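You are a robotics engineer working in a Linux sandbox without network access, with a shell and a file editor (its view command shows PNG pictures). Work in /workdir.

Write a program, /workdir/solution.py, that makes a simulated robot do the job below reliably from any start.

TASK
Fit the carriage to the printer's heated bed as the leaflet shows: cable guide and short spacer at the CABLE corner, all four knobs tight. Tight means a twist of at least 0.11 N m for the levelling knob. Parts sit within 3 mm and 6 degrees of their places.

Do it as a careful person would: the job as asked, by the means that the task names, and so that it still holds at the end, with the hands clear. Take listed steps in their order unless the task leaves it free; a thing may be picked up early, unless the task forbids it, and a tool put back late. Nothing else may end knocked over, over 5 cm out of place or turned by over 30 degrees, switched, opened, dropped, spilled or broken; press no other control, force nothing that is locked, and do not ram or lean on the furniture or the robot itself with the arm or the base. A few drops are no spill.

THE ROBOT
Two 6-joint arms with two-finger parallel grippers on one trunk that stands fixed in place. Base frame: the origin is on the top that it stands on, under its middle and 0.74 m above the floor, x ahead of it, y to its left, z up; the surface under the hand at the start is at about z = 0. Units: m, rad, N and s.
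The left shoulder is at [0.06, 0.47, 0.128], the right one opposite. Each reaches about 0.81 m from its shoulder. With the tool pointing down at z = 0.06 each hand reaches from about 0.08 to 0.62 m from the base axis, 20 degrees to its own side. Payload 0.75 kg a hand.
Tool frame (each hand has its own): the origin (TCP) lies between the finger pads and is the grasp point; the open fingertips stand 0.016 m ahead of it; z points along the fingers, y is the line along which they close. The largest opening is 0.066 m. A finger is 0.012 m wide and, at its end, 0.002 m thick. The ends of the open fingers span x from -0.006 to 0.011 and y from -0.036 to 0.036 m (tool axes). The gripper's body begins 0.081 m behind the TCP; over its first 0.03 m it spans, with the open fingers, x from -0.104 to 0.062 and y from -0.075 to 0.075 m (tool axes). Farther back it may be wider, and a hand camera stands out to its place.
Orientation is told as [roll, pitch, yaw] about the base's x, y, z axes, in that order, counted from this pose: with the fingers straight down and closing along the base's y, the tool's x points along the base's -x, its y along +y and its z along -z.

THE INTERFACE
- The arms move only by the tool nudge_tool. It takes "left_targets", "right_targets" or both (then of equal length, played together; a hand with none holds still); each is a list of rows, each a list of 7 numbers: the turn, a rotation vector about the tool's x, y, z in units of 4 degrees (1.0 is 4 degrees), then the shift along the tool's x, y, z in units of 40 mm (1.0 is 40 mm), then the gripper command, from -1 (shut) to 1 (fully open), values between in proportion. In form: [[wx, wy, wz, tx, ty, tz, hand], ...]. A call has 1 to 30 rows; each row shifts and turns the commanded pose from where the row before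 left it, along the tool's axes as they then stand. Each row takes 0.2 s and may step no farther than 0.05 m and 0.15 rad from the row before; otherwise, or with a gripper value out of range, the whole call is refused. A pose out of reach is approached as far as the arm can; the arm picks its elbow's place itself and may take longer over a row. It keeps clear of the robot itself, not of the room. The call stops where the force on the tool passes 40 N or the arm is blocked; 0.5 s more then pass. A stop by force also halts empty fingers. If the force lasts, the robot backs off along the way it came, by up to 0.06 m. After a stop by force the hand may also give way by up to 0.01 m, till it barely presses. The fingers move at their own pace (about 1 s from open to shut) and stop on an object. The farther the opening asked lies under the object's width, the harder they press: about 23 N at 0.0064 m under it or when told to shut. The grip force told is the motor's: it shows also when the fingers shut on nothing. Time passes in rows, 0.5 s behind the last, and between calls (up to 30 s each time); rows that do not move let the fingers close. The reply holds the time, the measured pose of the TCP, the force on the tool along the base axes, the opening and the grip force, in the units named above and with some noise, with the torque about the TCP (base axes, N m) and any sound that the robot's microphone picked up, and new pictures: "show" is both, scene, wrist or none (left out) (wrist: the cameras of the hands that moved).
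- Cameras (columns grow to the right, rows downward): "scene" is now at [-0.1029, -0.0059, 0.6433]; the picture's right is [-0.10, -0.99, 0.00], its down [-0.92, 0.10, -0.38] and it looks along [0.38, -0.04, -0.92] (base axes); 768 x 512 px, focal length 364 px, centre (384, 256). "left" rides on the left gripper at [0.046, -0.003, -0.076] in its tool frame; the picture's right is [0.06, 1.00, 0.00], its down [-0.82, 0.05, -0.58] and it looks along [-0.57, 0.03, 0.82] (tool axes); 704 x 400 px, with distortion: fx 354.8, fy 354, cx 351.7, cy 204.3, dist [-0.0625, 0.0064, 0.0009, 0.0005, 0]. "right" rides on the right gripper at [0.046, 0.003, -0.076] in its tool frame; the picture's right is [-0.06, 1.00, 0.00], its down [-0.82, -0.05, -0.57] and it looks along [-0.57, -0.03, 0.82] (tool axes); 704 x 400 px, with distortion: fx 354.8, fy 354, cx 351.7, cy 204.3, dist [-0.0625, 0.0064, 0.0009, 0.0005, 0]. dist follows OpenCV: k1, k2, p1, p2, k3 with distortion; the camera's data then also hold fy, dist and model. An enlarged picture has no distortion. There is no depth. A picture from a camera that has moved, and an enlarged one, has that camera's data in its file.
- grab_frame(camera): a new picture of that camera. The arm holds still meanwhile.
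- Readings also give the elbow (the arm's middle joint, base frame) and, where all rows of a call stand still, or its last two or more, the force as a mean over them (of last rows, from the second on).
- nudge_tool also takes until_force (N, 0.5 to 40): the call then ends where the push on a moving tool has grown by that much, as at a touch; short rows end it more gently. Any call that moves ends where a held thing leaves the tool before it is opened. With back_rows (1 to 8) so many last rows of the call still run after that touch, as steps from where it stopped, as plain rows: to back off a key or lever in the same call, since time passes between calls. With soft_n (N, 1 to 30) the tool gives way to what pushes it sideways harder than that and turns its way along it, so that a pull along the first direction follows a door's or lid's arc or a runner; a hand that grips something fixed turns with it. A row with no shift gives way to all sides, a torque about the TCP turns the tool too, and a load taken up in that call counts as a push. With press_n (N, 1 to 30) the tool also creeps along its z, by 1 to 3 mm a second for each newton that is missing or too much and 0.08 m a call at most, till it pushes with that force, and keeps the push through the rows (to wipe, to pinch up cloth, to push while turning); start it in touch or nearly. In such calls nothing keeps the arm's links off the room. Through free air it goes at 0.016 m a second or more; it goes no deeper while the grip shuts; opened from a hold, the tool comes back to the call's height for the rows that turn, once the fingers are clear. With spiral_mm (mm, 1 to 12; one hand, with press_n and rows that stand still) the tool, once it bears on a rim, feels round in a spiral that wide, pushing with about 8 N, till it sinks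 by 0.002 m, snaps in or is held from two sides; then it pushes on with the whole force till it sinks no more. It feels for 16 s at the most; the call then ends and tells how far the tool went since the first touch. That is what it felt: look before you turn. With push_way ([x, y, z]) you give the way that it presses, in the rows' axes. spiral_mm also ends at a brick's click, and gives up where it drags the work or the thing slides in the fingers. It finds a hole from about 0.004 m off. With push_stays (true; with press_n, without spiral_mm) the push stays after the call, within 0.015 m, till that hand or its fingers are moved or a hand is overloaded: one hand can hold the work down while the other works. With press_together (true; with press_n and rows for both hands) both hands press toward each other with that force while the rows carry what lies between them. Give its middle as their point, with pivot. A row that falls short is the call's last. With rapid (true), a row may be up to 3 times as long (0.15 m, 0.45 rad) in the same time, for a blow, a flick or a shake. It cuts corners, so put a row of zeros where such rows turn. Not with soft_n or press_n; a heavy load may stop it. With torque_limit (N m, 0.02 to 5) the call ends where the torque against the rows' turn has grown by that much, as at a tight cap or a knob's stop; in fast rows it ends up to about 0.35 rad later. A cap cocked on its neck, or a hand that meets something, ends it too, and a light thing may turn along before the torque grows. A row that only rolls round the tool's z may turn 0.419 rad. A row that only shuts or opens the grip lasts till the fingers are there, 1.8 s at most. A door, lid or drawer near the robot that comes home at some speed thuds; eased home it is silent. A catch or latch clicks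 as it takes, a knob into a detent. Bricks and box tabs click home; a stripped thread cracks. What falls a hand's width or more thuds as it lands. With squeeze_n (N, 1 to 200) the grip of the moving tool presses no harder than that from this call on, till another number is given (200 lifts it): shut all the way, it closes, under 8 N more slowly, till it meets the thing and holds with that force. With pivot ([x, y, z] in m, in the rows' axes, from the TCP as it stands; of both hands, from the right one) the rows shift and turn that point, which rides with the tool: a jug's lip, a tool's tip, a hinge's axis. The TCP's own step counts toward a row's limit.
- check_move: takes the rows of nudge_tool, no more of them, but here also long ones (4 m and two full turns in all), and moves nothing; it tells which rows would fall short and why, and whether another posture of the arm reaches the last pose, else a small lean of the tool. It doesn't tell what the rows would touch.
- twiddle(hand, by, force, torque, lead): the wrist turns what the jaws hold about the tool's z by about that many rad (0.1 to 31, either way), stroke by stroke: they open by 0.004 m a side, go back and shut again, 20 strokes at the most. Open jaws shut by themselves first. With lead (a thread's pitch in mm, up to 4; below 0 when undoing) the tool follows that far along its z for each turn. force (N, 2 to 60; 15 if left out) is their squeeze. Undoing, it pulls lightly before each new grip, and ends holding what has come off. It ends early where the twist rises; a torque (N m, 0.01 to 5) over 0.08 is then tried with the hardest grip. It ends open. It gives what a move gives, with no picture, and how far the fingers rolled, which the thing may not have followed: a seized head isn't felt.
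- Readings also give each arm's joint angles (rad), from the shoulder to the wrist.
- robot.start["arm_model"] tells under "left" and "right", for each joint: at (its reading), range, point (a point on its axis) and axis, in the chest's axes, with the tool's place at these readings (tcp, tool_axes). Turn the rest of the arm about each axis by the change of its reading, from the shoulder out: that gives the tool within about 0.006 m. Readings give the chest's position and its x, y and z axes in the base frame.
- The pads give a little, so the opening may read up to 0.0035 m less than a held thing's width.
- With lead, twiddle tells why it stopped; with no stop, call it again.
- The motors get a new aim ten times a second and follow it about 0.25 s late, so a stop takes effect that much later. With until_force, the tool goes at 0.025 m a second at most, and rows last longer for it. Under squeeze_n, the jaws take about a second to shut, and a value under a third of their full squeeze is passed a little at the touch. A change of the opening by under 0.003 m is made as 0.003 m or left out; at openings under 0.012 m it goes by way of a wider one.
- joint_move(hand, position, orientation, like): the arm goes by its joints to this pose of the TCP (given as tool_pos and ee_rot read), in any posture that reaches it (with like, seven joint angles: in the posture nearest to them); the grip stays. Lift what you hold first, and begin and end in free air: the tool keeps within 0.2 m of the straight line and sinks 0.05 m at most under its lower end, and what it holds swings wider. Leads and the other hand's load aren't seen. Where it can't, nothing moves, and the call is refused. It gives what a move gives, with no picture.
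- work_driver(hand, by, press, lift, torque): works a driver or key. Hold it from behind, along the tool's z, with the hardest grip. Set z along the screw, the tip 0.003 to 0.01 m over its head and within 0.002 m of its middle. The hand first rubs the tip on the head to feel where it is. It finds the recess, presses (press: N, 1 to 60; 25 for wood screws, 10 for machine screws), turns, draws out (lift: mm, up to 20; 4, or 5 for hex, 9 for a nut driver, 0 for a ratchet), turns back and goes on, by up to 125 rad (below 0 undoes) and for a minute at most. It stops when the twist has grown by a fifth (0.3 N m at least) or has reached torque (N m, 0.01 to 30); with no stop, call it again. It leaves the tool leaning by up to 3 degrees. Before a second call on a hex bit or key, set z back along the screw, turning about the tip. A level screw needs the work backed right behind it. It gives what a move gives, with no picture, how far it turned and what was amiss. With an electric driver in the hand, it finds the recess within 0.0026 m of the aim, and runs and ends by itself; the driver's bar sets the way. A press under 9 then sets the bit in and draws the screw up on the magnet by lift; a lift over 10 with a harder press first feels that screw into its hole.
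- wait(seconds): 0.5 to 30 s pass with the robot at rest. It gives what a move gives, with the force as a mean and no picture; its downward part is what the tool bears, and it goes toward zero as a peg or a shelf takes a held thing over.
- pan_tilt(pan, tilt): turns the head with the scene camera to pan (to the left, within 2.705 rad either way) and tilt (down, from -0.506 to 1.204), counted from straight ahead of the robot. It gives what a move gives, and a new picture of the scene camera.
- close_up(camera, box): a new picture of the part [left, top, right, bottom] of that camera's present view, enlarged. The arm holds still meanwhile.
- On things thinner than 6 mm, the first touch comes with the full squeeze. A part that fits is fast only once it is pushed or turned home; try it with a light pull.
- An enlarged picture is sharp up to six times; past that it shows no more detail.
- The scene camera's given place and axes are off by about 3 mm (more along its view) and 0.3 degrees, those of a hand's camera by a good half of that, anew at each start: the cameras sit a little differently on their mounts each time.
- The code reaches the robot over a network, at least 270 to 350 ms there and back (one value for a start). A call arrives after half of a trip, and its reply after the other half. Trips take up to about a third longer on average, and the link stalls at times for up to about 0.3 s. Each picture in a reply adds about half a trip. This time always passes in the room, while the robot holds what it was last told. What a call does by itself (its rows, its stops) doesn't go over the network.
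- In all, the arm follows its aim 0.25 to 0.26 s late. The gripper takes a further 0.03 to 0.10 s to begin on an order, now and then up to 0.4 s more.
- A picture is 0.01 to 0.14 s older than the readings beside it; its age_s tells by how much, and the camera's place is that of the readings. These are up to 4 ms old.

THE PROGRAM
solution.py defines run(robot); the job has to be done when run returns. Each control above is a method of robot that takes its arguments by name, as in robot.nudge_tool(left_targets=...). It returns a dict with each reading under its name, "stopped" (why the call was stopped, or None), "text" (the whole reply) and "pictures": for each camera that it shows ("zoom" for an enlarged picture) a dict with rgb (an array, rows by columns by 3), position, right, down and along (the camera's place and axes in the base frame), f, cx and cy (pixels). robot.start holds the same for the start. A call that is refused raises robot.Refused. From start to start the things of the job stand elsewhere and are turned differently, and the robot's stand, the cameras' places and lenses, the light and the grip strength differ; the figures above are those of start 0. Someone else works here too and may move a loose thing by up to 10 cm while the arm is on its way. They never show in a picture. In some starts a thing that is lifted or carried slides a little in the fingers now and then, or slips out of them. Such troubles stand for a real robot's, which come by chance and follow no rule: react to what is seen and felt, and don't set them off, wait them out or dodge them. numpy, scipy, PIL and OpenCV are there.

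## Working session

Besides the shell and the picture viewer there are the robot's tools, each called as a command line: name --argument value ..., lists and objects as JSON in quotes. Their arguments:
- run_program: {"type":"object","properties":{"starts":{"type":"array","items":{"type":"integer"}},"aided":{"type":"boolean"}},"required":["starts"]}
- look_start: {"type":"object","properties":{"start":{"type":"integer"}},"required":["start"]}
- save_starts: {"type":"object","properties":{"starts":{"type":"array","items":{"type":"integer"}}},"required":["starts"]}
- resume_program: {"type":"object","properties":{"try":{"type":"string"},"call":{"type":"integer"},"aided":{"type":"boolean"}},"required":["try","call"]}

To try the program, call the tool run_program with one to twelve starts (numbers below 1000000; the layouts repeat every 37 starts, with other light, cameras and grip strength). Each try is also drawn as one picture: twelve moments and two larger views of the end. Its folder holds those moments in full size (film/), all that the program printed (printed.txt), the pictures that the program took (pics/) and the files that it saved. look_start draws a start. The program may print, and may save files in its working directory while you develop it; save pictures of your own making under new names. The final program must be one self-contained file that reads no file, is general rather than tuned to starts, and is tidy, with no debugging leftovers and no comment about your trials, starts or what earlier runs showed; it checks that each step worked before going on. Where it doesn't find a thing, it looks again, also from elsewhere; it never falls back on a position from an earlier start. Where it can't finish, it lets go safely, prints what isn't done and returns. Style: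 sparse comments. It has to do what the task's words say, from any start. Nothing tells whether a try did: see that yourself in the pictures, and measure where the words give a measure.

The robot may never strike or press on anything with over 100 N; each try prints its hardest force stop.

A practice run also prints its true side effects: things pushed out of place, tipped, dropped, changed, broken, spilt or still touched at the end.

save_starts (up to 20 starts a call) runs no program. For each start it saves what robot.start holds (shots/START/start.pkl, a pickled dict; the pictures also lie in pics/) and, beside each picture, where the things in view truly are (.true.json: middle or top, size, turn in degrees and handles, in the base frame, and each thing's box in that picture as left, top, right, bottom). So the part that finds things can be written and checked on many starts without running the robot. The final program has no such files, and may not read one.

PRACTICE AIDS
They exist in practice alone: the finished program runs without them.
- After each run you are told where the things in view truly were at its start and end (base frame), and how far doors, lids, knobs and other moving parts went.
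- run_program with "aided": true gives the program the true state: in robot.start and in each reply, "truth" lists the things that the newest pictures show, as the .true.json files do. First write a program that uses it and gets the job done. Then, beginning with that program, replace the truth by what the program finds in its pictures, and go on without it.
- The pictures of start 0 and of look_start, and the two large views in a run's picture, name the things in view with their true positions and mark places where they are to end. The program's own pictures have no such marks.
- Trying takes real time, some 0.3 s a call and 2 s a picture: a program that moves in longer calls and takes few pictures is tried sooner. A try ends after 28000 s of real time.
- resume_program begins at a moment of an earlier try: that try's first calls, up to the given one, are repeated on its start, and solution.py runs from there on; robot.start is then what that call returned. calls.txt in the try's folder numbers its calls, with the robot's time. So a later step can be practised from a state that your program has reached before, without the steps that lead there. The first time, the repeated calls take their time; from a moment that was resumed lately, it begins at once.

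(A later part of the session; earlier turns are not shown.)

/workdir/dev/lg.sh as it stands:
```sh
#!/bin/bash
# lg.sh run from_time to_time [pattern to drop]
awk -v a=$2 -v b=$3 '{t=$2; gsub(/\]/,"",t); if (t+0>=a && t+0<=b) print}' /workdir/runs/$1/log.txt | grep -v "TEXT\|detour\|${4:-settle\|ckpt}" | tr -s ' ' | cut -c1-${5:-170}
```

run_program --starts '[1,4,5,7,9,10]' --aided true

```text
start 1: the program ran to its end; ended at 825 s after 466 calls; force stops 0; side effects: none; picture: runs/015_start1/film.png
truly, at the start (base frame, m): heated bed middle [0.305, 0.029, 0.019], turned -85.0 degrees; cable guide middle [0.378, 0.375, 0.014], turned 75.0 degrees; short spacer middle [0.277, 0.366, 0.015], turned -90.0 degrees; long spacer middle [0.277, 0.314, 0.017], turned -90.0 degrees; long spacer middle [0.259, 0.279, 0.017], turned 6.0 degrees; long spacer middle [0.277, 0.21, 0.017], turned -90.0 degrees; bed carriage middle [0.235, -0.251, 0.018], turned -113.0 degrees; levelling knob middle [0.064, 0.321, 0.007], turned 134.0 degrees; levelling knob middle [0.206, 0.326, 0.015], turned 83.0 degrees; levelling knob middle [0.114, 0.227, 0.007], turned -72.0 degrees; levelling knob middle [0.337, 0.286, 0.015], turned 71.0 degrees; model kit box middle [0.57, -0.43, 0.035], turned -96.0 degrees; spacer board middle [0.277, 0.291, 0.006], turned -90.0 degrees; carriage board middle [0.281, -0.229, 0.004], turned -85.0 degrees
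truly, at the end (base frame, m): heated bed middle [0.305, 0.03, 0.019], turned -85.0 degrees; cable guide middle [0.242, 0.024, 0.013], turned -86.0 degrees; short spacer middle [0.277, 0.366, 0.015], turned -90.0 degrees; long spacer middle [0.277, 0.314, 0.017], turned -90.0 degrees; long spacer middle [0.259, 0.279, 0.017], turned 6.0 degrees; long spacer middle [0.277, 0.21, 0.017], turned -90.0 degrees; bed carriage middle [0.235, -0.251, 0.018], turned -113.0 degrees; levelling knob middle [0.064, 0.321, 0.007], turned 134.0 degrees; levelling knob middle [0.206, 0.326, 0.015], turned 83.0 degrees; levelling knob middle [0.114, 0.227, 0.007], turned -72.0 degrees; levelling knob middle [0.337, 0.286, 0.015], turned 71.0 degrees; spacer board middle [0.277, 0.291, 0.006], turned -90.0 degrees; carriage board middle [0.281, -0.229, 0.004], turned -85.0 degrees; model kit box middle [0.57, -0.43, 0.035], turned -96.0 degrees
[198] TROUBLE the cable guide can't be brought to its place
[324] TROUBLE the cable guide can't be brought to its place
[446] TROUBLE the cable guide can't be brought to its place
[570] TROUBLE the cable guide can't be brought to its place
[698] TROUBLE the cable guide can't be brought to its place
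[818] TROUBLE the cable guide can't be brought to its place
[824] fitted 0 slack False
[824] real 988

start 4: the program ran to its end; ended at 621 s after 338 calls; force stops 0; side effects: none; picture: runs/015_start4/film.png
truly, at the start (base frame, m): heated bed middle [0.325, -0.08, 0.019], turned -90.0 degrees; cable guide middle [0.378, 0.274, 0.016], turned -35.0 degrees; short spacer middle [0.33, 0.24, 0.015], turned -90.0 degrees; long spacer middle [0.33, 0.188, 0.017], turned -90.0 degrees; long spacer middle [0.299, 0.166, 0.017], turned -10.0 degrees; long spacer middle [0.306, 0.044, 0.009], turned 79.0 degrees; bed carriage middle [0.268, -0.334, 0.018], turned 177.0 degrees; levelling knob middle [0.103, 0.227, 0.007], turned -90.0 degrees; levelling knob middle [0.22, 0.184, 0.009], turned 123.0 degrees; levelling knob middle [0.236, 0.097, 0.015], turned -11.0 degrees; levelling knob middle [0.392, 0.12, 0.015], turned -90.0 degrees; spacer board middle [0.33, 0.165, 0.006], turned -90.0 degrees; leaflet middle [0.611, -0.099, 0.133], turned -90.0 degrees; carriage board middle [0.337, -0.366, 0.004], turned -100.0 degrees
truly, at the end (base frame, m): heated bed middle [0.325, -0.08, 0.019], turned -90.0 degrees; cable guide middle [0.38, -0.078, 0.013], turned -90.0 degrees; short spacer middle [0.33, 0.24, 0.015], turned -90.0 degrees; long spacer middle [0.33, 0.188, 0.017], turned -90.0 degrees; long spacer middle [0.299, 0.166, 0.017], turned -10.0 degrees; long spacer middle [0.306, 0.044, 0.009], turned 79.0 degrees; bed carriage middle [0.268, -0.334, 0.018], turned 177.0 degrees; levelling knob middle [0.103, 0.227, 0.007], turned -90.0 degrees; levelling knob middle [0.22, 0.184, 0.009], turned 123.0 degrees; levelling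 knob middle [0.236, 0.097, 0.015], turned -11.0 degrees; levelling knob middle [0.392, 0.12, 0.015], turned -90.0 degrees; carriage board middle [0.337, -0.366, 0.004], turned -100.0 degrees; spacer board middle [0.33, 0.165, 0.006], turned -90.0 degrees; model kit box middle [0.62, -0.53, 0.035], turned -96.0 degrees
[73] TROUBLE the cable guide is not where it was seen
[207] TROUBLE the cable guide can't be brought to its place
[274] TROUBLE the bed is not where it was
[407] TROUBLE the cable guide can't be brought to its place
[581] TROUBLE the cable guide can't be brought to its place
[615] TROUBLE the cable guide is not where it was seen
[621] fitted 0 slack False
[621] real 756

start 5: the program ran to its end; ended at 725 s after 372 calls; force stops 0; side effects: none; picture: runs/015_start5/film.png
truly, at the start (base frame, m): heated bed middle [0.29, 0.057, 0.019], turned -84.0 degrees; cable guide middle [0.329, 0.446, 0.012], turned -157.0 degrees; short spacer middle [0.295, 0.383, 0.015], turned -157.0 degrees; long spacer middle [0.28, 0.338, 0.017], turned -90.0 degrees; long spacer middle [0.253, 0.299, 0.017], turned -4.0 degrees; long spacer middle [0.268, 0.219, 0.017], turned -163.0 degrees; bed carriage middle [0.256, -0.22, 0.018], turned -77.0 degrees; levelling knob middle [0.215, 0.39, 0.015], turned -90.0 degrees; levelling knob middle [0.185, 0.317, 0.015], turned -169.0 degrees; levelling knob middle [0.111, 0.258, 0.007], turned -59.0 degrees; levelling knob middle [0.322, 0.252, 0.015], turned -93.0 degrees; leaflet middle [0.532, 0.019, 0.133], turned -89.0 degrees; spacer board middle [0.28, 0.315, 0.006], turned -90.0 degrees; carriage board middle [0.25, -0.194, 0.004], turned -107.0 degrees
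truly, at the end (base frame, m): heated bed middle [0.29, 0.05, 0.019], turned -84.0 degrees; cable guide middle [0.373, 0.133, 0.01], turned -84.0 degrees; short spacer middle [0.357, 0.132, 0.016], turned 82.0 degrees; long spacer middle [0.208, 0.117, 0.014], turned -115.0 degrees; long spacer middle [0.372, -0.017, 0.014], turned 43.0 degrees; long spacer middle [0.222, -0.032, 0.014], turned 125.0 degrees; bed carriage middle [0.256, -0.22, 0.018], turned -77.0 degrees; levelling knob middle [0.215, 0.39, 0.015], turned -90.0 degrees; levelling knob middle [0.185, 0.317, 0.015], turned -169.0 degrees; levelling knob middle [0.111, 0.258, 0.007], turned -59.0 degrees; levelling knob middle [0.322, 0.252, 0.015], turned -93.0 degrees; spacer board middle [0.28, 0.315, 0.006], turned -90.0 degrees; carriage board middle [0.25, -0.194, 0.004], turned -107.0 degrees; model kit box middle [0.57, -0.38, 0.035], turned -96.0 degrees
[512] TROUBLE the carriage is out of reach
[544] TROUBLE the carriage is not in the fingers
[597] TROUBLE the carriage is not in the fingers
[629] TROUBLE row 4 steps farther than a row can; nothing moved
[637]    STOPPED None :: lead [  36.38 -765.53  495.01  -28.74 -229.74  122.89]
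[675] TROUBLE the carriage is not in the fingers
[718] TROUBLE the carriage is not where it was seen
[725] fitted 5 slack False
[725] real 933

start 7: the program ran to its end; ended at 1564 s after 871 calls; force stops 0; side effects: none; picture: runs/015_start7/film.png
truly, at the start (base frame, m): heated bed middle [0.277, -0.035, 0.019], turned -89.0 degrees; cable guide middle [0.373, 0.347, 0.011], turned -140.0 degrees; short spacer middle [0.23, 0.303, 0.015], turned 147.0 degrees; long spacer middle [0.28, 0.238, 0.017], turned -90.0 degrees; long spacer middle [0.28, 0.186, 0.017], turned -90.0 degrees; long spacer middle [0.306, 0.096, 0.009], turned 45.0 degrees; bed carriage middle [0.267, -0.311, 0.018], turned -20.0 degrees; levelling knob middle [0.123, 0.298, 0.007], turned -136.0 degrees; levelling knob middle [0.215, 0.215, 0.015], turned -90.0 degrees; levelling knob middle [0.166, 0.131, 0.008], turned -70.0 degrees; levelling knob middle [0.342, 0.17, 0.015], turned -90.0 degrees; spacer board middle [0.28, 0.215, 0.006], turned -90.0 degrees; leaflet middle [0.556, 0.022, 0.133], turned -90.0 degrees; carriage board middle [0.28, -0.304, 0.004], turned -85.0 degrees
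truly, at the end (base frame, m): heated bed middle [0.292, -0.022, 0.019], turned -97.0 degrees; cable guide middle [0.392, 0.04, 0.01], turned -98.0 degrees; short spacer middle [0.376, 0.042, 0.015], turned 163.0 degrees; long spacer middle [0.356, -0.106, 0.014], turned -70.0 degrees; bed carriage middle [0.291, -0.022, 0.032], turned -97.0 degrees; levelling knob middle [0.376, 0.043, 0.033], turned 117.0 degrees; levelling knob middle [0.208, -0.087, 0.034], turned 127.0 degrees; levelling knob middle [0.353, -0.098, 0.04], turned 64.0 degrees; levelling knob middle [0.227, 0.062, 0.033], turned -97.0 degrees; carriage board middle [0.28, -0.304, 0.004], turned -85.0 degrees; spacer board middle [0.279, 0.214, 0.006], turned -90.0 degrees; model kit box middle [0.57, -0.48, 0.035], turned -96.0 degrees
[833]    STOPPED stopped in row 11 (left hand): the held thing left the tool; the commanded pose is now the measured one :: lead [   -3.47   -20.29    -1.08    -5.8     -6.47 -4096.13]
[838] TROUBLE the knob is not where it was seen
[876]    STOPPED stopped in row 6 (left hand): the held thing left the tool; the commanded pose is now the measured one :: lead [   -2.94   -10.08    -4.02    -1.27    -4.88 -3605.57]
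[882] TROUBLE the knob is not where it was seen
[915]    STOPPED stopped in row 2 (left hand): the torque grew by the amount asked; the commanded pose is now the measured one :: lead [    0.8    -12.55    -0.35     5.74     2.24 -5503.5 ]
[1416]    STOPPED stopped in row 13 (left hand): the torque grew by the amount asked; the commanded pose is now the measured one :: lead [   0.81  -19.39   -6.9     6.     -2.13 -804.62]
[1541] TROUBLE the knob does not sit in its place
[1550] TROUBLE the bed is not seen
[1553] TROUBLE the bed is not seen
[1556] TROUBLE the bed is not seen
[1559] TROUBLE the bed is not seen
[1562] TROUBLE the bed is not seen
[1562] fitted 9 slack False
[1562] real 2668

start 9: the program ran to its end; ended at 1304 s after 671 calls; force stops 0; side effects: none; picture: runs/015_start9/film.png
truly, at the start (base frame, m): heated bed middle [0.308, -0.026, 0.019], turned -88.0 degrees; cable guide middle [0.378, 0.28, 0.016], turned 138.0 degrees; short spacer middle [0.28, 0.29, 0.015], turned -90.0 degrees; long spacer middle [0.28, 0.238, 0.017], turned -90.0 degrees; long spacer middle [0.28, 0.203, 0.017], turned 108.0 degrees; long spacer middle [0.248, 0.164, 0.017], turned -178.0 degrees; bed carriage middle [0.311, -0.334, 0.018], turned 17.0 degrees; levelling knob middle [0.097, 0.25, 0.007], turned -173.0 degrees; levelling knob middle [0.167, 0.218, 0.008], turned 66.0 degrees; levelling knob middle [0.091, 0.151, 0.007], turned 22.0 degrees; levelling knob middle [0.342, 0.17, 0.015], turned -90.0 degrees; leaflet middle [0.56, 0.027, 0.133], turned -86.0 degrees; spacer board middle [0.28, 0.215, 0.006], turned -90.0 degrees; carriage board middle [0.259, -0.308, 0.004], turned -79.0 degrees
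truly, at the end (base frame, m): heated bed middle [0.308, -0.025, 0.019], turned -87.0 degrees; cable guide middle [0.395, 0.054, 0.01], turned -87.0 degrees; short spacer middle [0.38, 0.053, 0.015], turned 166.0 degrees; long spacer middle [0.229, 0.046, 0.014], turned -75.0 degrees; long spacer middle [0.236, -0.104, 0.014], turned 77.0 degrees; long spacer middle [0.386, -0.097, 0.014], turned -143.0 degrees; bed carriage middle [0.308, -0.024, 0.033], turned -87.0 degrees; levelling knob middle [0.265, -0.109, 0.012], turned -57.0 degrees; levelling knob middle [0.224, -0.088, 0.021], turned -125.0 degrees; levelling knob middle [0.236, -0.137, 0.009], turned 177.0 degrees; levelling knob middle [0.38, 0.053, 0.033], turned 165.0 degrees; carriage board middle [0.259, -0.308, 0.004], turned -79.0 degrees; spacer board middle [0.28, 0.215, 0.006], turned -90.0 degrees; model kit box middle [0.57, -0.48, 0.035], turned -96.0 degrees
[185] TROUBLE the short spacer is not where it was seen
[846]    STOPPED stopped in row 14 (left hand): the torque grew by the amount asked; the commanded pose is now the measured one :: lead [   2.98  -20.3   -21.32    3.61   13.75 -401.37]
[970] TROUBLE the knob does not sit in its place
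[1081] TROUBLE the knob does not sit in its place
[1196] TROUBLE the knob does not sit in its place
[1204] TROUBLE the bed is not seen
[1295] TROUBLE the knob does not sit in its place
[1303] TROUBLE the bed is not seen
[1303] fitted 7 slack False
[1303] real 1877

start 10: the program ran to its end; ended at 1473 s after 771 calls; force stops 0; side effects: bed knob1 is still touched; picture: runs/015_start10/film.png
truly, at the start (base frame, m): heated bed middle [0.309, -0.084, 0.019], turned 1.0 degrees; cable guide middle [0.394, 0.235, 0.018], turned -90.0 degrees; short spacer middle [0.33, 0.24, 0.015], turned -90.0 degrees; long spacer middle [0.33, 0.188, 0.017], turned -90.0 degrees; long spacer middle [0.33, 0.136, 0.017], turned -90.0 degrees; long spacer middle [0.356, 0.058, 0.017], turned -72.0 degrees; bed carriage middle [0.304, -0.367, 0.018], turned 9.0 degrees; levelling knob middle [0.24, 0.247, 0.015], turned 44.0 degrees; levelling knob middle [0.111, 0.168, 0.007], turned -94.0 degrees; levelling knob middle [0.238, 0.091, 0.015], turned 45.0 degrees; levelling knob middle [0.428, 0.145, 0.015], turned 120.0 degrees; spacer board middle [0.33, 0.165, 0.006], turned -90.0 degrees; carriage board middle [0.338, -0.331, 0.004], turned -103.0 degrees; leaflet middle [0.613, -0.093, 0.133], turned -94.0 degrees
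truly, at the end (base frame, m): heated bed middle [0.341, -0.123, 0.019], turned 2.0 degrees; cable guide middle [0.263, -0.035, 0.01], turned 3.0 degrees; long spacer middle [0.418, -0.196, 0.013], turned 107.0 degrees; long spacer middle [0.413, -0.046, 0.014], turned -166.0 degrees; bed carriage middle [0.34, -0.124, 0.032], turned 2.0 degrees; levelling knob middle [0.418, -0.196, 0.033], turned -12.0 degrees; levelling knob middle [0.261, 0.481, 0.192], turned -15.0 degrees; levelling knob middle [0.264, -0.05, 0.034], turned -66.0 degrees; levelling knob middle [0.268, -0.2, 0.033], turned -175.0 degrees; carriage board middle [0.34, -0.339, 0.004], turned -100.0 degrees; spacer board middle [0.33, 0.165, 0.006], turned -90.0 degrees; model kit box middle [0.62, -0.53, 0.035], turned -96.0 degrees
[1026] TROUBLE the knob is not where it was seen
[1066]    STOPPED stopped in row 3 (right hand): the torque grew by the amount asked; the commanded pose is now the measured one :: lead [   0.18   -8.61   -6.76    5.93    7.62 5292.21]
[1124] TROUBLE the left arm does not reach there
[1142]    STOPPED None :: lead [  -1.47   38.13 -102.88    2.53   36.08   -3.41]
[1445] TROUBLE the left arm does not reach there
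[1453] TROUBLE the left arm does not reach there
[1458] TROUBLE the left arm does not reach there
[1462] TROUBLE the left arm does not reach there
[1467] TROUBLE the left arm does not reach there
[1471] TROUBLE the left arm does not reach there
[1471] fitted 9 slack False
[1471] real 2751
```

```bash
cd /workdir; dev/lg.sh 015_start1 55 200 "settle\|ckpt\|slide\|sight held" 150; echo; dev/lg.sh 015_start4 60 280 "settle\|ckpt\|slide\|sight held\|pick miss\|gripped" 150
```

```text
[26 58] cal left [0.89 0.92 0.93 0. 0. ] bias [ 0.36 0.14 -0.06 0.16 -1.12 -1.05] bed [ 3.31 2.53 -1.97] cost 4.7
[30 68] spot cable guide 1.05 [394.8 369.44 3.87] tilt 19.4 moved [ 8.23 -7.76 0.15]
[30 68] cable guide by left cost 3.00 lean 0.00 direct False
[34 74] spot cable guide 0.89 [394.86 369.31 3.68] tilt 17.8 moved [-0.21 -0.02 -0.55]
[34 74] pick miss [ 0.77 0.48 17.51]
[38 81] gripped 0.0175 held [ 3.44 0. 14.8 ] tilt 2.0
[40 83] rest 3.82
[44 92] sight bed 1 1 [0.88 0.85 0.94 0. 0. ] moved [ 1.69 1.97 -0.19] [ 0.47 -0.13 0.01]
[55 123] spot cable guide 0.84 [226.44 22.87 5.47] tilt 7.3 moved [-4.13 0.21 -1.31]
[55 123] cable guide by right cost 3.14 lean 0.00 direct False
[61 135] spot cable guide 0.88 [226.11 23.31 5.77] tilt 7.0 moved [-0.3 0.44 0.22]
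[61 135] pick miss [ 1.03 1.01 16.26]
[65 141] gripped 0.0175 held [ 1.68 0. 16.18] tilt 0.2
[67 144] rest 3.59
[70 146] sight bed 1 1 [0.85 0.73 0.98 0. 0. ] moved [ 1.41 -3.55 -1.54] [-0.65 0.37 0.01]
[79 164] spot cable guide 0.84 [262.65 27.56 4.71] tilt 7.1 moved [-1.85 0.68 -5.58]
[79 164] cable guide by right cost 3.20 lean 0.00 direct False
[84 173] spot cable guide 0.89 [262.16 27.87 5.36] tilt 7.1 moved [-0.49 0.34 0.64]
[84 173] pick miss [ 0.65 0.12 17.13]
[87 179] gripped 0.017 held [ 0.3 0. 16.54] tilt 0.0
[89 181] rest 3.79
[92 183] sight bed 1 1 [0.72 0.8 0.98 0. 0. ] moved [ 0.76 0.41 -0.91] [ 0.25 -0.26 0. ]
[99 198] TROUBLE the cable guide can't be brought to its place

[26 61] cal left [0.93 0.95 0.88 0.75 0. ] bias [ 0.05 0.1 -0.2 0.25 -0.73 -2.44] bed [ 3.47 3.16 -5.04] cost 9.1
[30 73] TROUBLE the cable guide is not where it was seen
[33 79] bed [ 0.32 -0.08 -0. -0. 0. -1.56] [0.97 0.81 0.99 0.8 0. ]
[34 79] cable guide at [0.42 0.33 0.01] 0.95
[34 79] cable guide at [0.03 0.03 0.01] 0.44
[34 79] short spacer at [0.33 0.24 0.02] 0.94
[34 79] short spacer at [0.1 0.47 0.02] 0.27
[34 79] short spacer at [ 0.41 -0.03 0.02] 0.58
[34 79] long spacer at [0.3 0.05 0.02] 0.99
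[34 79] long spacer at [0.33 0.19 0.02] 1.00
[34 79] long spacer at [0.3 0.17 0.02] 0.99
[34 79] knob at [0.1 0.23 0.02] 1.05
[34 79] knob at [0.21 0.19 0.02] 1.06
[34 79] knob at [0.23 0.1 0.02] 1.06
[34 79] knob at [0.39 0.12 0.02] 1.06
[36 85] spot cable guide 1.05 [424.79 317.28 1.81] tilt 7.1 moved [11.23 -2.09 -4.87]
[36 85] cable guide by left cost 3.53 lean 0.00 direct False
[40 91] spot cable guide 0.88 [424.49 317.16 2.03] tilt 7.0 moved [-0.28 -0.12 0.2 ]
[46 100] rest 6.22
[49 105] sight bed 1 0 [0.65 0.42 0.98 0. 0. ] moved [ 4. 0.94 -0.76] [-0.06 -0.28 -0.15]
[52 108] sight bed 1 1 [0.76 0.75 0.98 0. 0. ] moved [4.9 2.42 5.06] [ 0.04 -0.62 -0.51]
[63 137] spot cable guide 0.85 [325.52 -3.62 5.05] tilt 7.4 moved [-0.52 4.77 -2.79]
[63 137] cable guide by right cost 3.17 lean 0.00 direct False
[68 146] spot cable guide 0.90 [325.21 -4.17 5.09] tilt 7.2 moved [-0.28 -0.51 -0.02]
[73 154] rest 4.53
[76 157] sight bed 1 1 [0.83 0.8 0.96 0.88 0. ] moved [-8.08 4.15 -6.48] [-0.03 0.8 0.83]
[85 174] spot cable guide 0.84 [369.72 -71.55 5.72] tilt 7.5 moved [-0.71 1.02 -0.72]
[85 174] cable guide by right cost 3.10 lean 0.00 direct False
[89 181] spot cable guide 0.91 [369.51 -72.34 5.43] tilt 7.1 moved [-0.18 -0.78 -0.37]
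[94 188] rest 5.41
[97 191] sight bed 1 1 [0.82 0.82 0.96 0.85 0. ] moved [0.64 0.11 0.73] [ 0.27 -0.15 0.06]
[104 207] TROUBLE the cable guide can't be brought to its place
[107 214] bed [ 0.32 -0.08 -0. -0. 0. -1.56] [0.97 0.83 0.95 0.8 0. ]
[108 214] short spacer at [0.33 0.24 0.02] 0.94
[108 214] short spacer at [0.1 0.47 0.02] 0.30
[108 214] short spacer at [ 0.41 -0.03 0.02] 0.59
[108 214] long spacer at [0.3 0.05 0.02] 0.98
[108 214] long spacer at [0.3 0.17 0.02] 0.99
[108 214] long spacer at [0.33 0.19 0.02] 1.00
[108 214] knob at [0.1 0.23 0.02] 1.05
[108 214] knob at [0.21 0.19 0.02] 1.06
[108 214] knob at [0.23 0.1 0.02] 1.06
[108 214] knob at [0.39 0.12 0.02] 1.06
[110 217] cable guide at [0.03 0.03 0.01] 0.45
[110 217] short spacer at [0.33 0.24 0.02] 0.93
[110 217] short spacer at [0.1 0.47 0.02] 0.29
[110 217] short spacer at [ 0.41 -0.03 0.02] 0.59
[110 217] long spacer at [0.3 0.05 0.02] 0.99
[110 217] long spacer at [0.3 0.17 0.02] 0.99
[110 217] long spacer at [0.33 0.19 0.02] 1.00
[110 217] knob at [0.1 0.23 0.02] 1.06
[110 217] knob at [0.21 0.19 0.02] 1.06
[110 217] knob at [0.23 0.1 0.02] 1.06
[110 217] knob at [0.39 0.12 0.02] 1.06
[111 217] short spacer at [0.08 0.55 0.02] 0.16
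[111 217] short spacer at [0.1 0.55 0.02] 0.28
[111 217] short spacer at [0.1 0.47 0.02] 0.31
[112 217] short spacer at [ 0.41 -0.03 0.02] 0.52
[113 217] short spacer at [ 0.27 -0.37 0.02] 0.43
[113 217] short spacer at [ 0.41 -0.03 0.02] 0.52
[113 217] short spacer at [ 0.15 -0.49 0.02] 0.44
[115 217] short spacer at [0.09 0.65 0.02] 0.36
[115 217] short spacer at [0.1 0.47 0.02] 0.38
[116 217] cable guide at [0.02 0.03 0.01] 0.45
[116 217] cable guide at [ 0.23 -0.15 0.01] 0.47
[118 225] short spacer at [0.24 0.02 0.02] 0.67
[120 230] cable guide at [ 0.38 -0.07 0.01] 0.78
[120 230] short spacer at [0.51 0.11 0.02] 0.59
[120 230] short spacer at [ 0.24 -0.05 0.02] 0.56
[120 230] short spacer at [ 0.24 -0.07 0.02] 0.54
[123 241] spot cable guide 0.75 [371.59 -73.38 -0.86] tilt 19.1 moved [ 8.46 -8.23 -4.67]
[123 241] cable guide by right cost 3.51 lean 0.00 direct False
[129 253] spot cable guide 0.71 [369.81 -74.18 3.56] tilt 10.4 moved [-0.39 -0.62 2.37]
[134 260] rest 5.47
[137 264] sight bed 1 0 [0.53 0.93 0. 0. 0. ] moved [-1.85 5.7 0.18] [-0.02 -0.13 0.44]
[140 266] sight bed 1 0 [0.33 0.71 0. 0. 0. ] moved [-2.98 5.53 0.23] [-0.01 -0.11 0.51]
[143 269] sight bed 1 0 [0.94 0. 0.98 0.13 0. ] moved [-0.98 0.09 0.06] [-0.29 0.14 0.45]
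[146 272] sight bed 1 0 [0. 0. 0. 0. 0.] moved [-0. 0. -0.] [0. 0. 0.]
[149 274] sight bed 1 0 [0.55 0.85 0. 0. 0. ] moved [-3.53 4.9 0.26] [-0. -0.13 0.5 ]
[149 274] TROUBLE the bed is not where it was
```

```bash
cd /workdir; dev/lg.sh 015_start5 470 730 "settle\|ckpt\|slide\|spacer at\|knob at\|guide at" 170; grep -n "TEXT" runs/015_start5/log.txt | tail -3 | cut -c1-400
```

```text
[243 484] sight held 0.76 moved [ 0.05 -0. -0.11] [-0.01 0.05 -0. ] width 0.0131
[244 484] sight bed 0 1 [0.84 0.77 0.94 0. 0. ] moved [ 0.99 -0.56 1.11] [ 0.09 0.32 -0.12]
[244 484] line up 0 miss [-0.92 1.26 -1.03] [-0.29 -0.02 0.16]
[246 488] sight held 0.83 moved [-0.12 0.14 0.31] [-0.08 0.05 0. ] width 0.0131
[247 488] sight bed 0 1 [0.84 0.8 0.94 0. 0. ] moved [0.12 0.06 0.13] [ 0.21 0.22 -0.1 ]
[247 488] line up 1 miss [0.53 0.57 0.64] [-0.09 -0.01 0.06]
[252 497] entry long spacer short 0.8 at [-0.51 -0.76 0.83 -3.26 -0.88 0.86]
[256 503] sight bed 1 1 [0.91 0.89 0.98 0. 0. ] moved [-0.56 -0.06 -0.2 ] [-0.01 0.2 0.15]
[257 503] placed long spacer 0.81 off [-0.84 -0.27 1.03] [ 0.02 -0.06 -0.14]
[261 512] carriage at [ 0.26 -0.22 0.02] 0.91
[261 512] TROUBLE the carriage is out of reach
[263 515] bed [ 0.29 0.05 -0. -0. -0.01 -1.48] [0.97 0.87 0.99 0. 0. ]
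[268 523] carriage at [0.25 0.05 0.02] 0.87
[270 529] spot carriage 0.72 [251.18 46.75 16.93] tilt 8.3 moved [ 4.3 -8.62 3.27]
[270 529] carriage by left cost 1.07 lean 0.00 direct True
[275 538] spot carriage 0.77 [251.48 46.54 18.31] tilt 9.4 moved [ 0.29 -0.39 1.35]
[275 538] pick miss [-0.76 -0.45 15.06]
[278 544] gripped 0.0 held [ 2.3 0. 15.69] tilt 1.2
[278 544] TROUBLE the carriage is not in the fingers
[282 552] bed [ 0.29 0.05 -0. -0. -0.01 -1.48] [0.97 0.85 0.99 0. 0. ]
[287 560] carriage at [0.27 0.04 0.02] 0.86
[290 566] spot carriage 0.74 [261.32 36.43 5. ] tilt 26.1 moved [-4.83 2.49 -0.76]
[290 566] carriage by left cost 2.04 lean 0.00 direct True
[294 573] spot carriage 0.78 [259.22 41.45 -0.88] tilt 24.0 moved [-1.44 4.94 -5.74]
[294 573] pick miss [ 2.12 7.6 19.28]
[297 579] spot carriage 0.76 [260.21 43.51 -2.15] tilt 22.8 moved [ 1.23 1.95 -1.19]
[297 579] pick miss [-1.83 1.26 17.44]
[300 586] spot carriage 0.76 [262.61 43.66 1.35] tilt 21.5 moved [ 2.57 -0. 3.57]
[300 586] pick miss [-2. -0.25 15.27]
[302 589] spot carriage 0.77 [262.1 43.76 1.48] tilt 20.6 moved [-0.25 0.01 0.18]
[302 589] pick miss [ 0.12 -0.61 17.26]
[306 597] gripped 0.0 held [ 2.19 0. 13.93] tilt 1.4
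[306 597] TROUBLE the carriage is not in the fingers
[310 606] bed [ 0.29 0.05 -0. -0. -0.01 -1.48] [0.97 0.87 0.99 0. 0. ]
[315 614] carriage at [0.26 0.04 0.02] 0.86
[318 619] spot carriage 0.74 [266.8 31.01 5.18] tilt 20.1 moved [0.47 0.22 1.6 ]
[318 619] carriage by left cost 1.78 lean 0.00 direct True
[322 626] spot carriage 0.82 [272.57 46.1 15.94] tilt 18.7 moved [ 5.38 14.5 10.84]
[322 626] pick miss [-7.07 10.57 4.67]
[324 629] spot carriage 0.82 [277.31 42.97 13.19] tilt 43.5 moved [ 0.71 -4.11 -4.74]
[324 629] pick miss [-0.79 -3.63 22.79]
[324 629] TROUBLE row 4 steps farther than a row can; nothing moved
[325 637] STOPPED None :: lead [ 36.38 -765.53 495.01 -28.74 -229.74 122.89]
[330 644] bed [ 0.29 0.05 -0. -0. -0.01 -1.48] [0.97 0.85 0.99 0. 0. ]
[335 652] carriage at [0.26 0.09 0.02] 0.80
[338 659] spot carriage 0.73 [255.35 95.75 33.63] tilt 23.0 moved [ 2.4 -9.36 11.06]
[338 659] carriage by left cost 1.06 lean 0.00 direct True
[343 668] spot carriage 0.80 [253.74 95.85 34.43] tilt 24.4 moved [-1.56 -0.22 0.72]
[343 668] pick miss [ 1.18 -0.46 15.09]
[347 675] gripped 0.0 held [ 4.53 0. 14.98] tilt 2.0
[347 675] TROUBLE the carriage is not in the fingers
[351 683] bed [ 0.29 0.05 -0. -0. -0.01 -1.48] [0.97 0.85 0.99 0. 0. ]
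[356 691] carriage at [0.27 0.04 0.02] 0.88
[359 697] spot carriage 0.75 [267.92 36.16 8.14] tilt 13.7 moved [ 3.29 -1.33 1.51]
[359 697] carriage by left cost 1.12 lean 0.00 direct True
[364 706] spot carriage 0.81 [275.21 39.41 16.38] tilt 21.2 moved [6.42 4. 7.89]
[364 706] pick miss [-7.15 3.31 11.39]
[366 710] spot carriage 0.82 [269.17 37.04 14.63] tilt 48.4 moved [-9.59 -1.89 -4.16]
[366 710] pick miss [ 9.51 -2.48 18.98]
[368 714] spot carriage 0.65 [258.86 32.79 14.78] tilt 54.7 moved [-11.05 -4.59 -0.62]
[368 714] pick miss [ 9. -4.93 11.46]
[370 718] TROUBLE the carriage is not where it was seen
[371 725] fitted 5 slack False
[371 725] real 933
```

View /workdir/runs/015_start5/film.png

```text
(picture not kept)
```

```bash
cd /workdir; cat > dev/tg.py <<'E'
import sys,re
run,a,b=sys.argv[1],int(sys.argv[2]),int(sys.argv[3])
for l in open(f'/workdir/runs/{run}/log.txt'):
    m=re.match(r'\[(\d+) (\d+)\] (.*)',l)
    if not m or not a<=int(m[2])<=b: continue
    t=re.sub(r'\s+',' ',m[3]).strip()
    if any(k in t for k in('tighten',' tips ',' knob z ','STOPPED','TROUBLE','TEXT','entry','placed')):
        t=re.sub(r'\b0\.(\d)',r'.\1',t).replace(' tips ',' ').replace('in tool ','').replace('knob ','').replace(', ',',')
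        print(m[2],t[:int(sys.argv[4]) if len(sys.argv)>4 else 140])
E
python3 dev/tg.py 015_start7 640 1010 | grep -v "shut"
```

```text
680 entry short .6 at [ .47 .46 .6 -1. -3.96 3.61]
685 placed .78 off [ .19 .92 -2.14] [-1.11 .22 .23]
688 tighten left variant 2 stroke 2.8 -2.8
714 stroke 0 z 29.38 [ .34 .07 -.45] truth [([.349,.042,.038],-169.0,0)] bed [([.275,-.035],-89.0)]
722 end [-1.37 -.24 29.92] q6 2.788 lead 12 tau -.032 F [-3.1,4.7,2.4] w .0393 g 9.0
727 stroke 1 z 28.80 [ .16 -.52 -3.14] truth [([.348,.042,.037],-129.0,0)] bed [([.275,-.035],-89.0)]
737 end [-2.22 -1.69 28.99] q6 2.796 lead 4 tau -.037 F [3.5,-6.2,2.5] w .0384 g 8.8
742 stroke 2 z 28.01 [ .26 -.31 -2.93] truth [([.347,.043,.036],-85.0,0)] bed [([.274,-.034],-88.0)]
751 end [-3.09 -1.68 30.2 ] q6 2.784 lead 16 tau -.008 F [-2.4,4.4,.0] w .039 g 8.0
756 stroke 3 z 27.29 [-0. -.32 -.01] truth [([.347,.043,.036],-48.0,0)] bed [([.274,-.034],-88.0)]
764 end [-2.02 -.59 31.08] q6 2.792 lead 8 tau -.051 F [3.4,-5.5,1.0] w .0395 g 8.2
768 stroke 4 z 27.00 [.01 .57 .88] truth [([.347,.043,.035],-8.0,0)] bed [([.274,-.034],-88.0)]
782 end [-2.2 -.56 31.54] q6 2.791 lead 9 tau -.013 F [-3.1,3.5,.0] w .0384 g 8.5
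787 stroke 5 z 26.22 [-.49 -.18 1.66] truth [([.347,.044,.035],35.0,0)] bed [([.274,-.034],-88.0)]
800 end [-2.41 -.4 31.45] q6 2.791 lead 9 tau -.019 F [4.5,-6.8,2.6] w .0388 g 8.0
805 stroke 6 z 25.55 [-1. .33 2.16] truth [([.346,.044,.034],73.0,0)] bed [([.274,-.033],-88.0)]
819 end [-2.69 -.18 30.73] q6 2.773 lead 27 tau -.223 F [.8,-1.3,1.0] w .0391 g 10.6
824 stroke 7 z 25.08 [-1.31 .37 1.94] truth [([.346,.045,.033],140.0,0)] bed [([.274,-.033],-88.0)]
833 TEXT stopped in row 11 (left hand): the held thing left the tool; the commanded pose is now the measured one
833 STOPPED stopped in row 11 (left hand): the held thing left the tool; the commanded pose is now the measured one :: lead [ -3.47 -20.29 -1.08
833 end [-.23 -5.35 32.05] q6 -1.296 lead -0 tau -.003 F [-2.8,5.3,.7] w .0186 g 8.1
838 TROUBLE the is not where it was seen
846 tighten left variant 2 stroke 2.8 -2.8
868 stroke 0 z 27.49 [ .52 -1.9 -.2 ] truth [([.362,.047,.033],136.0,0)] bed [([.285,-.026],-91.0)]
876 TEXT stopped in row 6 (left hand): the held thing left the tool; the commanded pose is now the measured one
876 STOPPED stopped in row 6 (left hand): the held thing left the tool; the commanded pose is now the measured one :: lead [ -2.94 -10.08 -4.02 
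876 end [ 3.34 -4.38 28.07] q6 -.806 lead -0 tau .005 F [-.1,-2.5,.6] w .0188 g .4
882 TROUBLE the is not where it was seen
889 tighten left variant 2 stroke 2.8 -2.8
908 stroke 0 z 27.37 [-.29 -.53 .34] truth [([.381,.042,.033],121.0,0)] bed [([.297,-.024],-97.0)]
915 TEXT stopped in row 2 (left hand): the torque grew by the amount asked; the commanded pose is now the measured one
915 STOPPED stopped in row 2 (left hand): the torque grew by the amount asked; the commanded pose is now the measured one :: lead [ .8 -12.55 -.
915 end [ 3.27 .14 28.79] q6 -2.704 lead -0 tau .104 F [-2.1,3.4,-.6] w .0386 g 6.9
916 done z 27.25 [-3.1 .07 -3.95] truth [([.379,.045,.033],117.0,0)] bed [([.295,-.02],-97.0)]
919 creep [ 2.46 -.55 27.19] q6 -2.714 lead 30 tau -.231 F [-5.8,8.5,.3] w .0376 g 32.6
921 probed z 27.13 [-2.96 .3 -4.03] truth [([.379,.045,.033],117.0,0)] bed [([.295,-.02],-97.0)]
```

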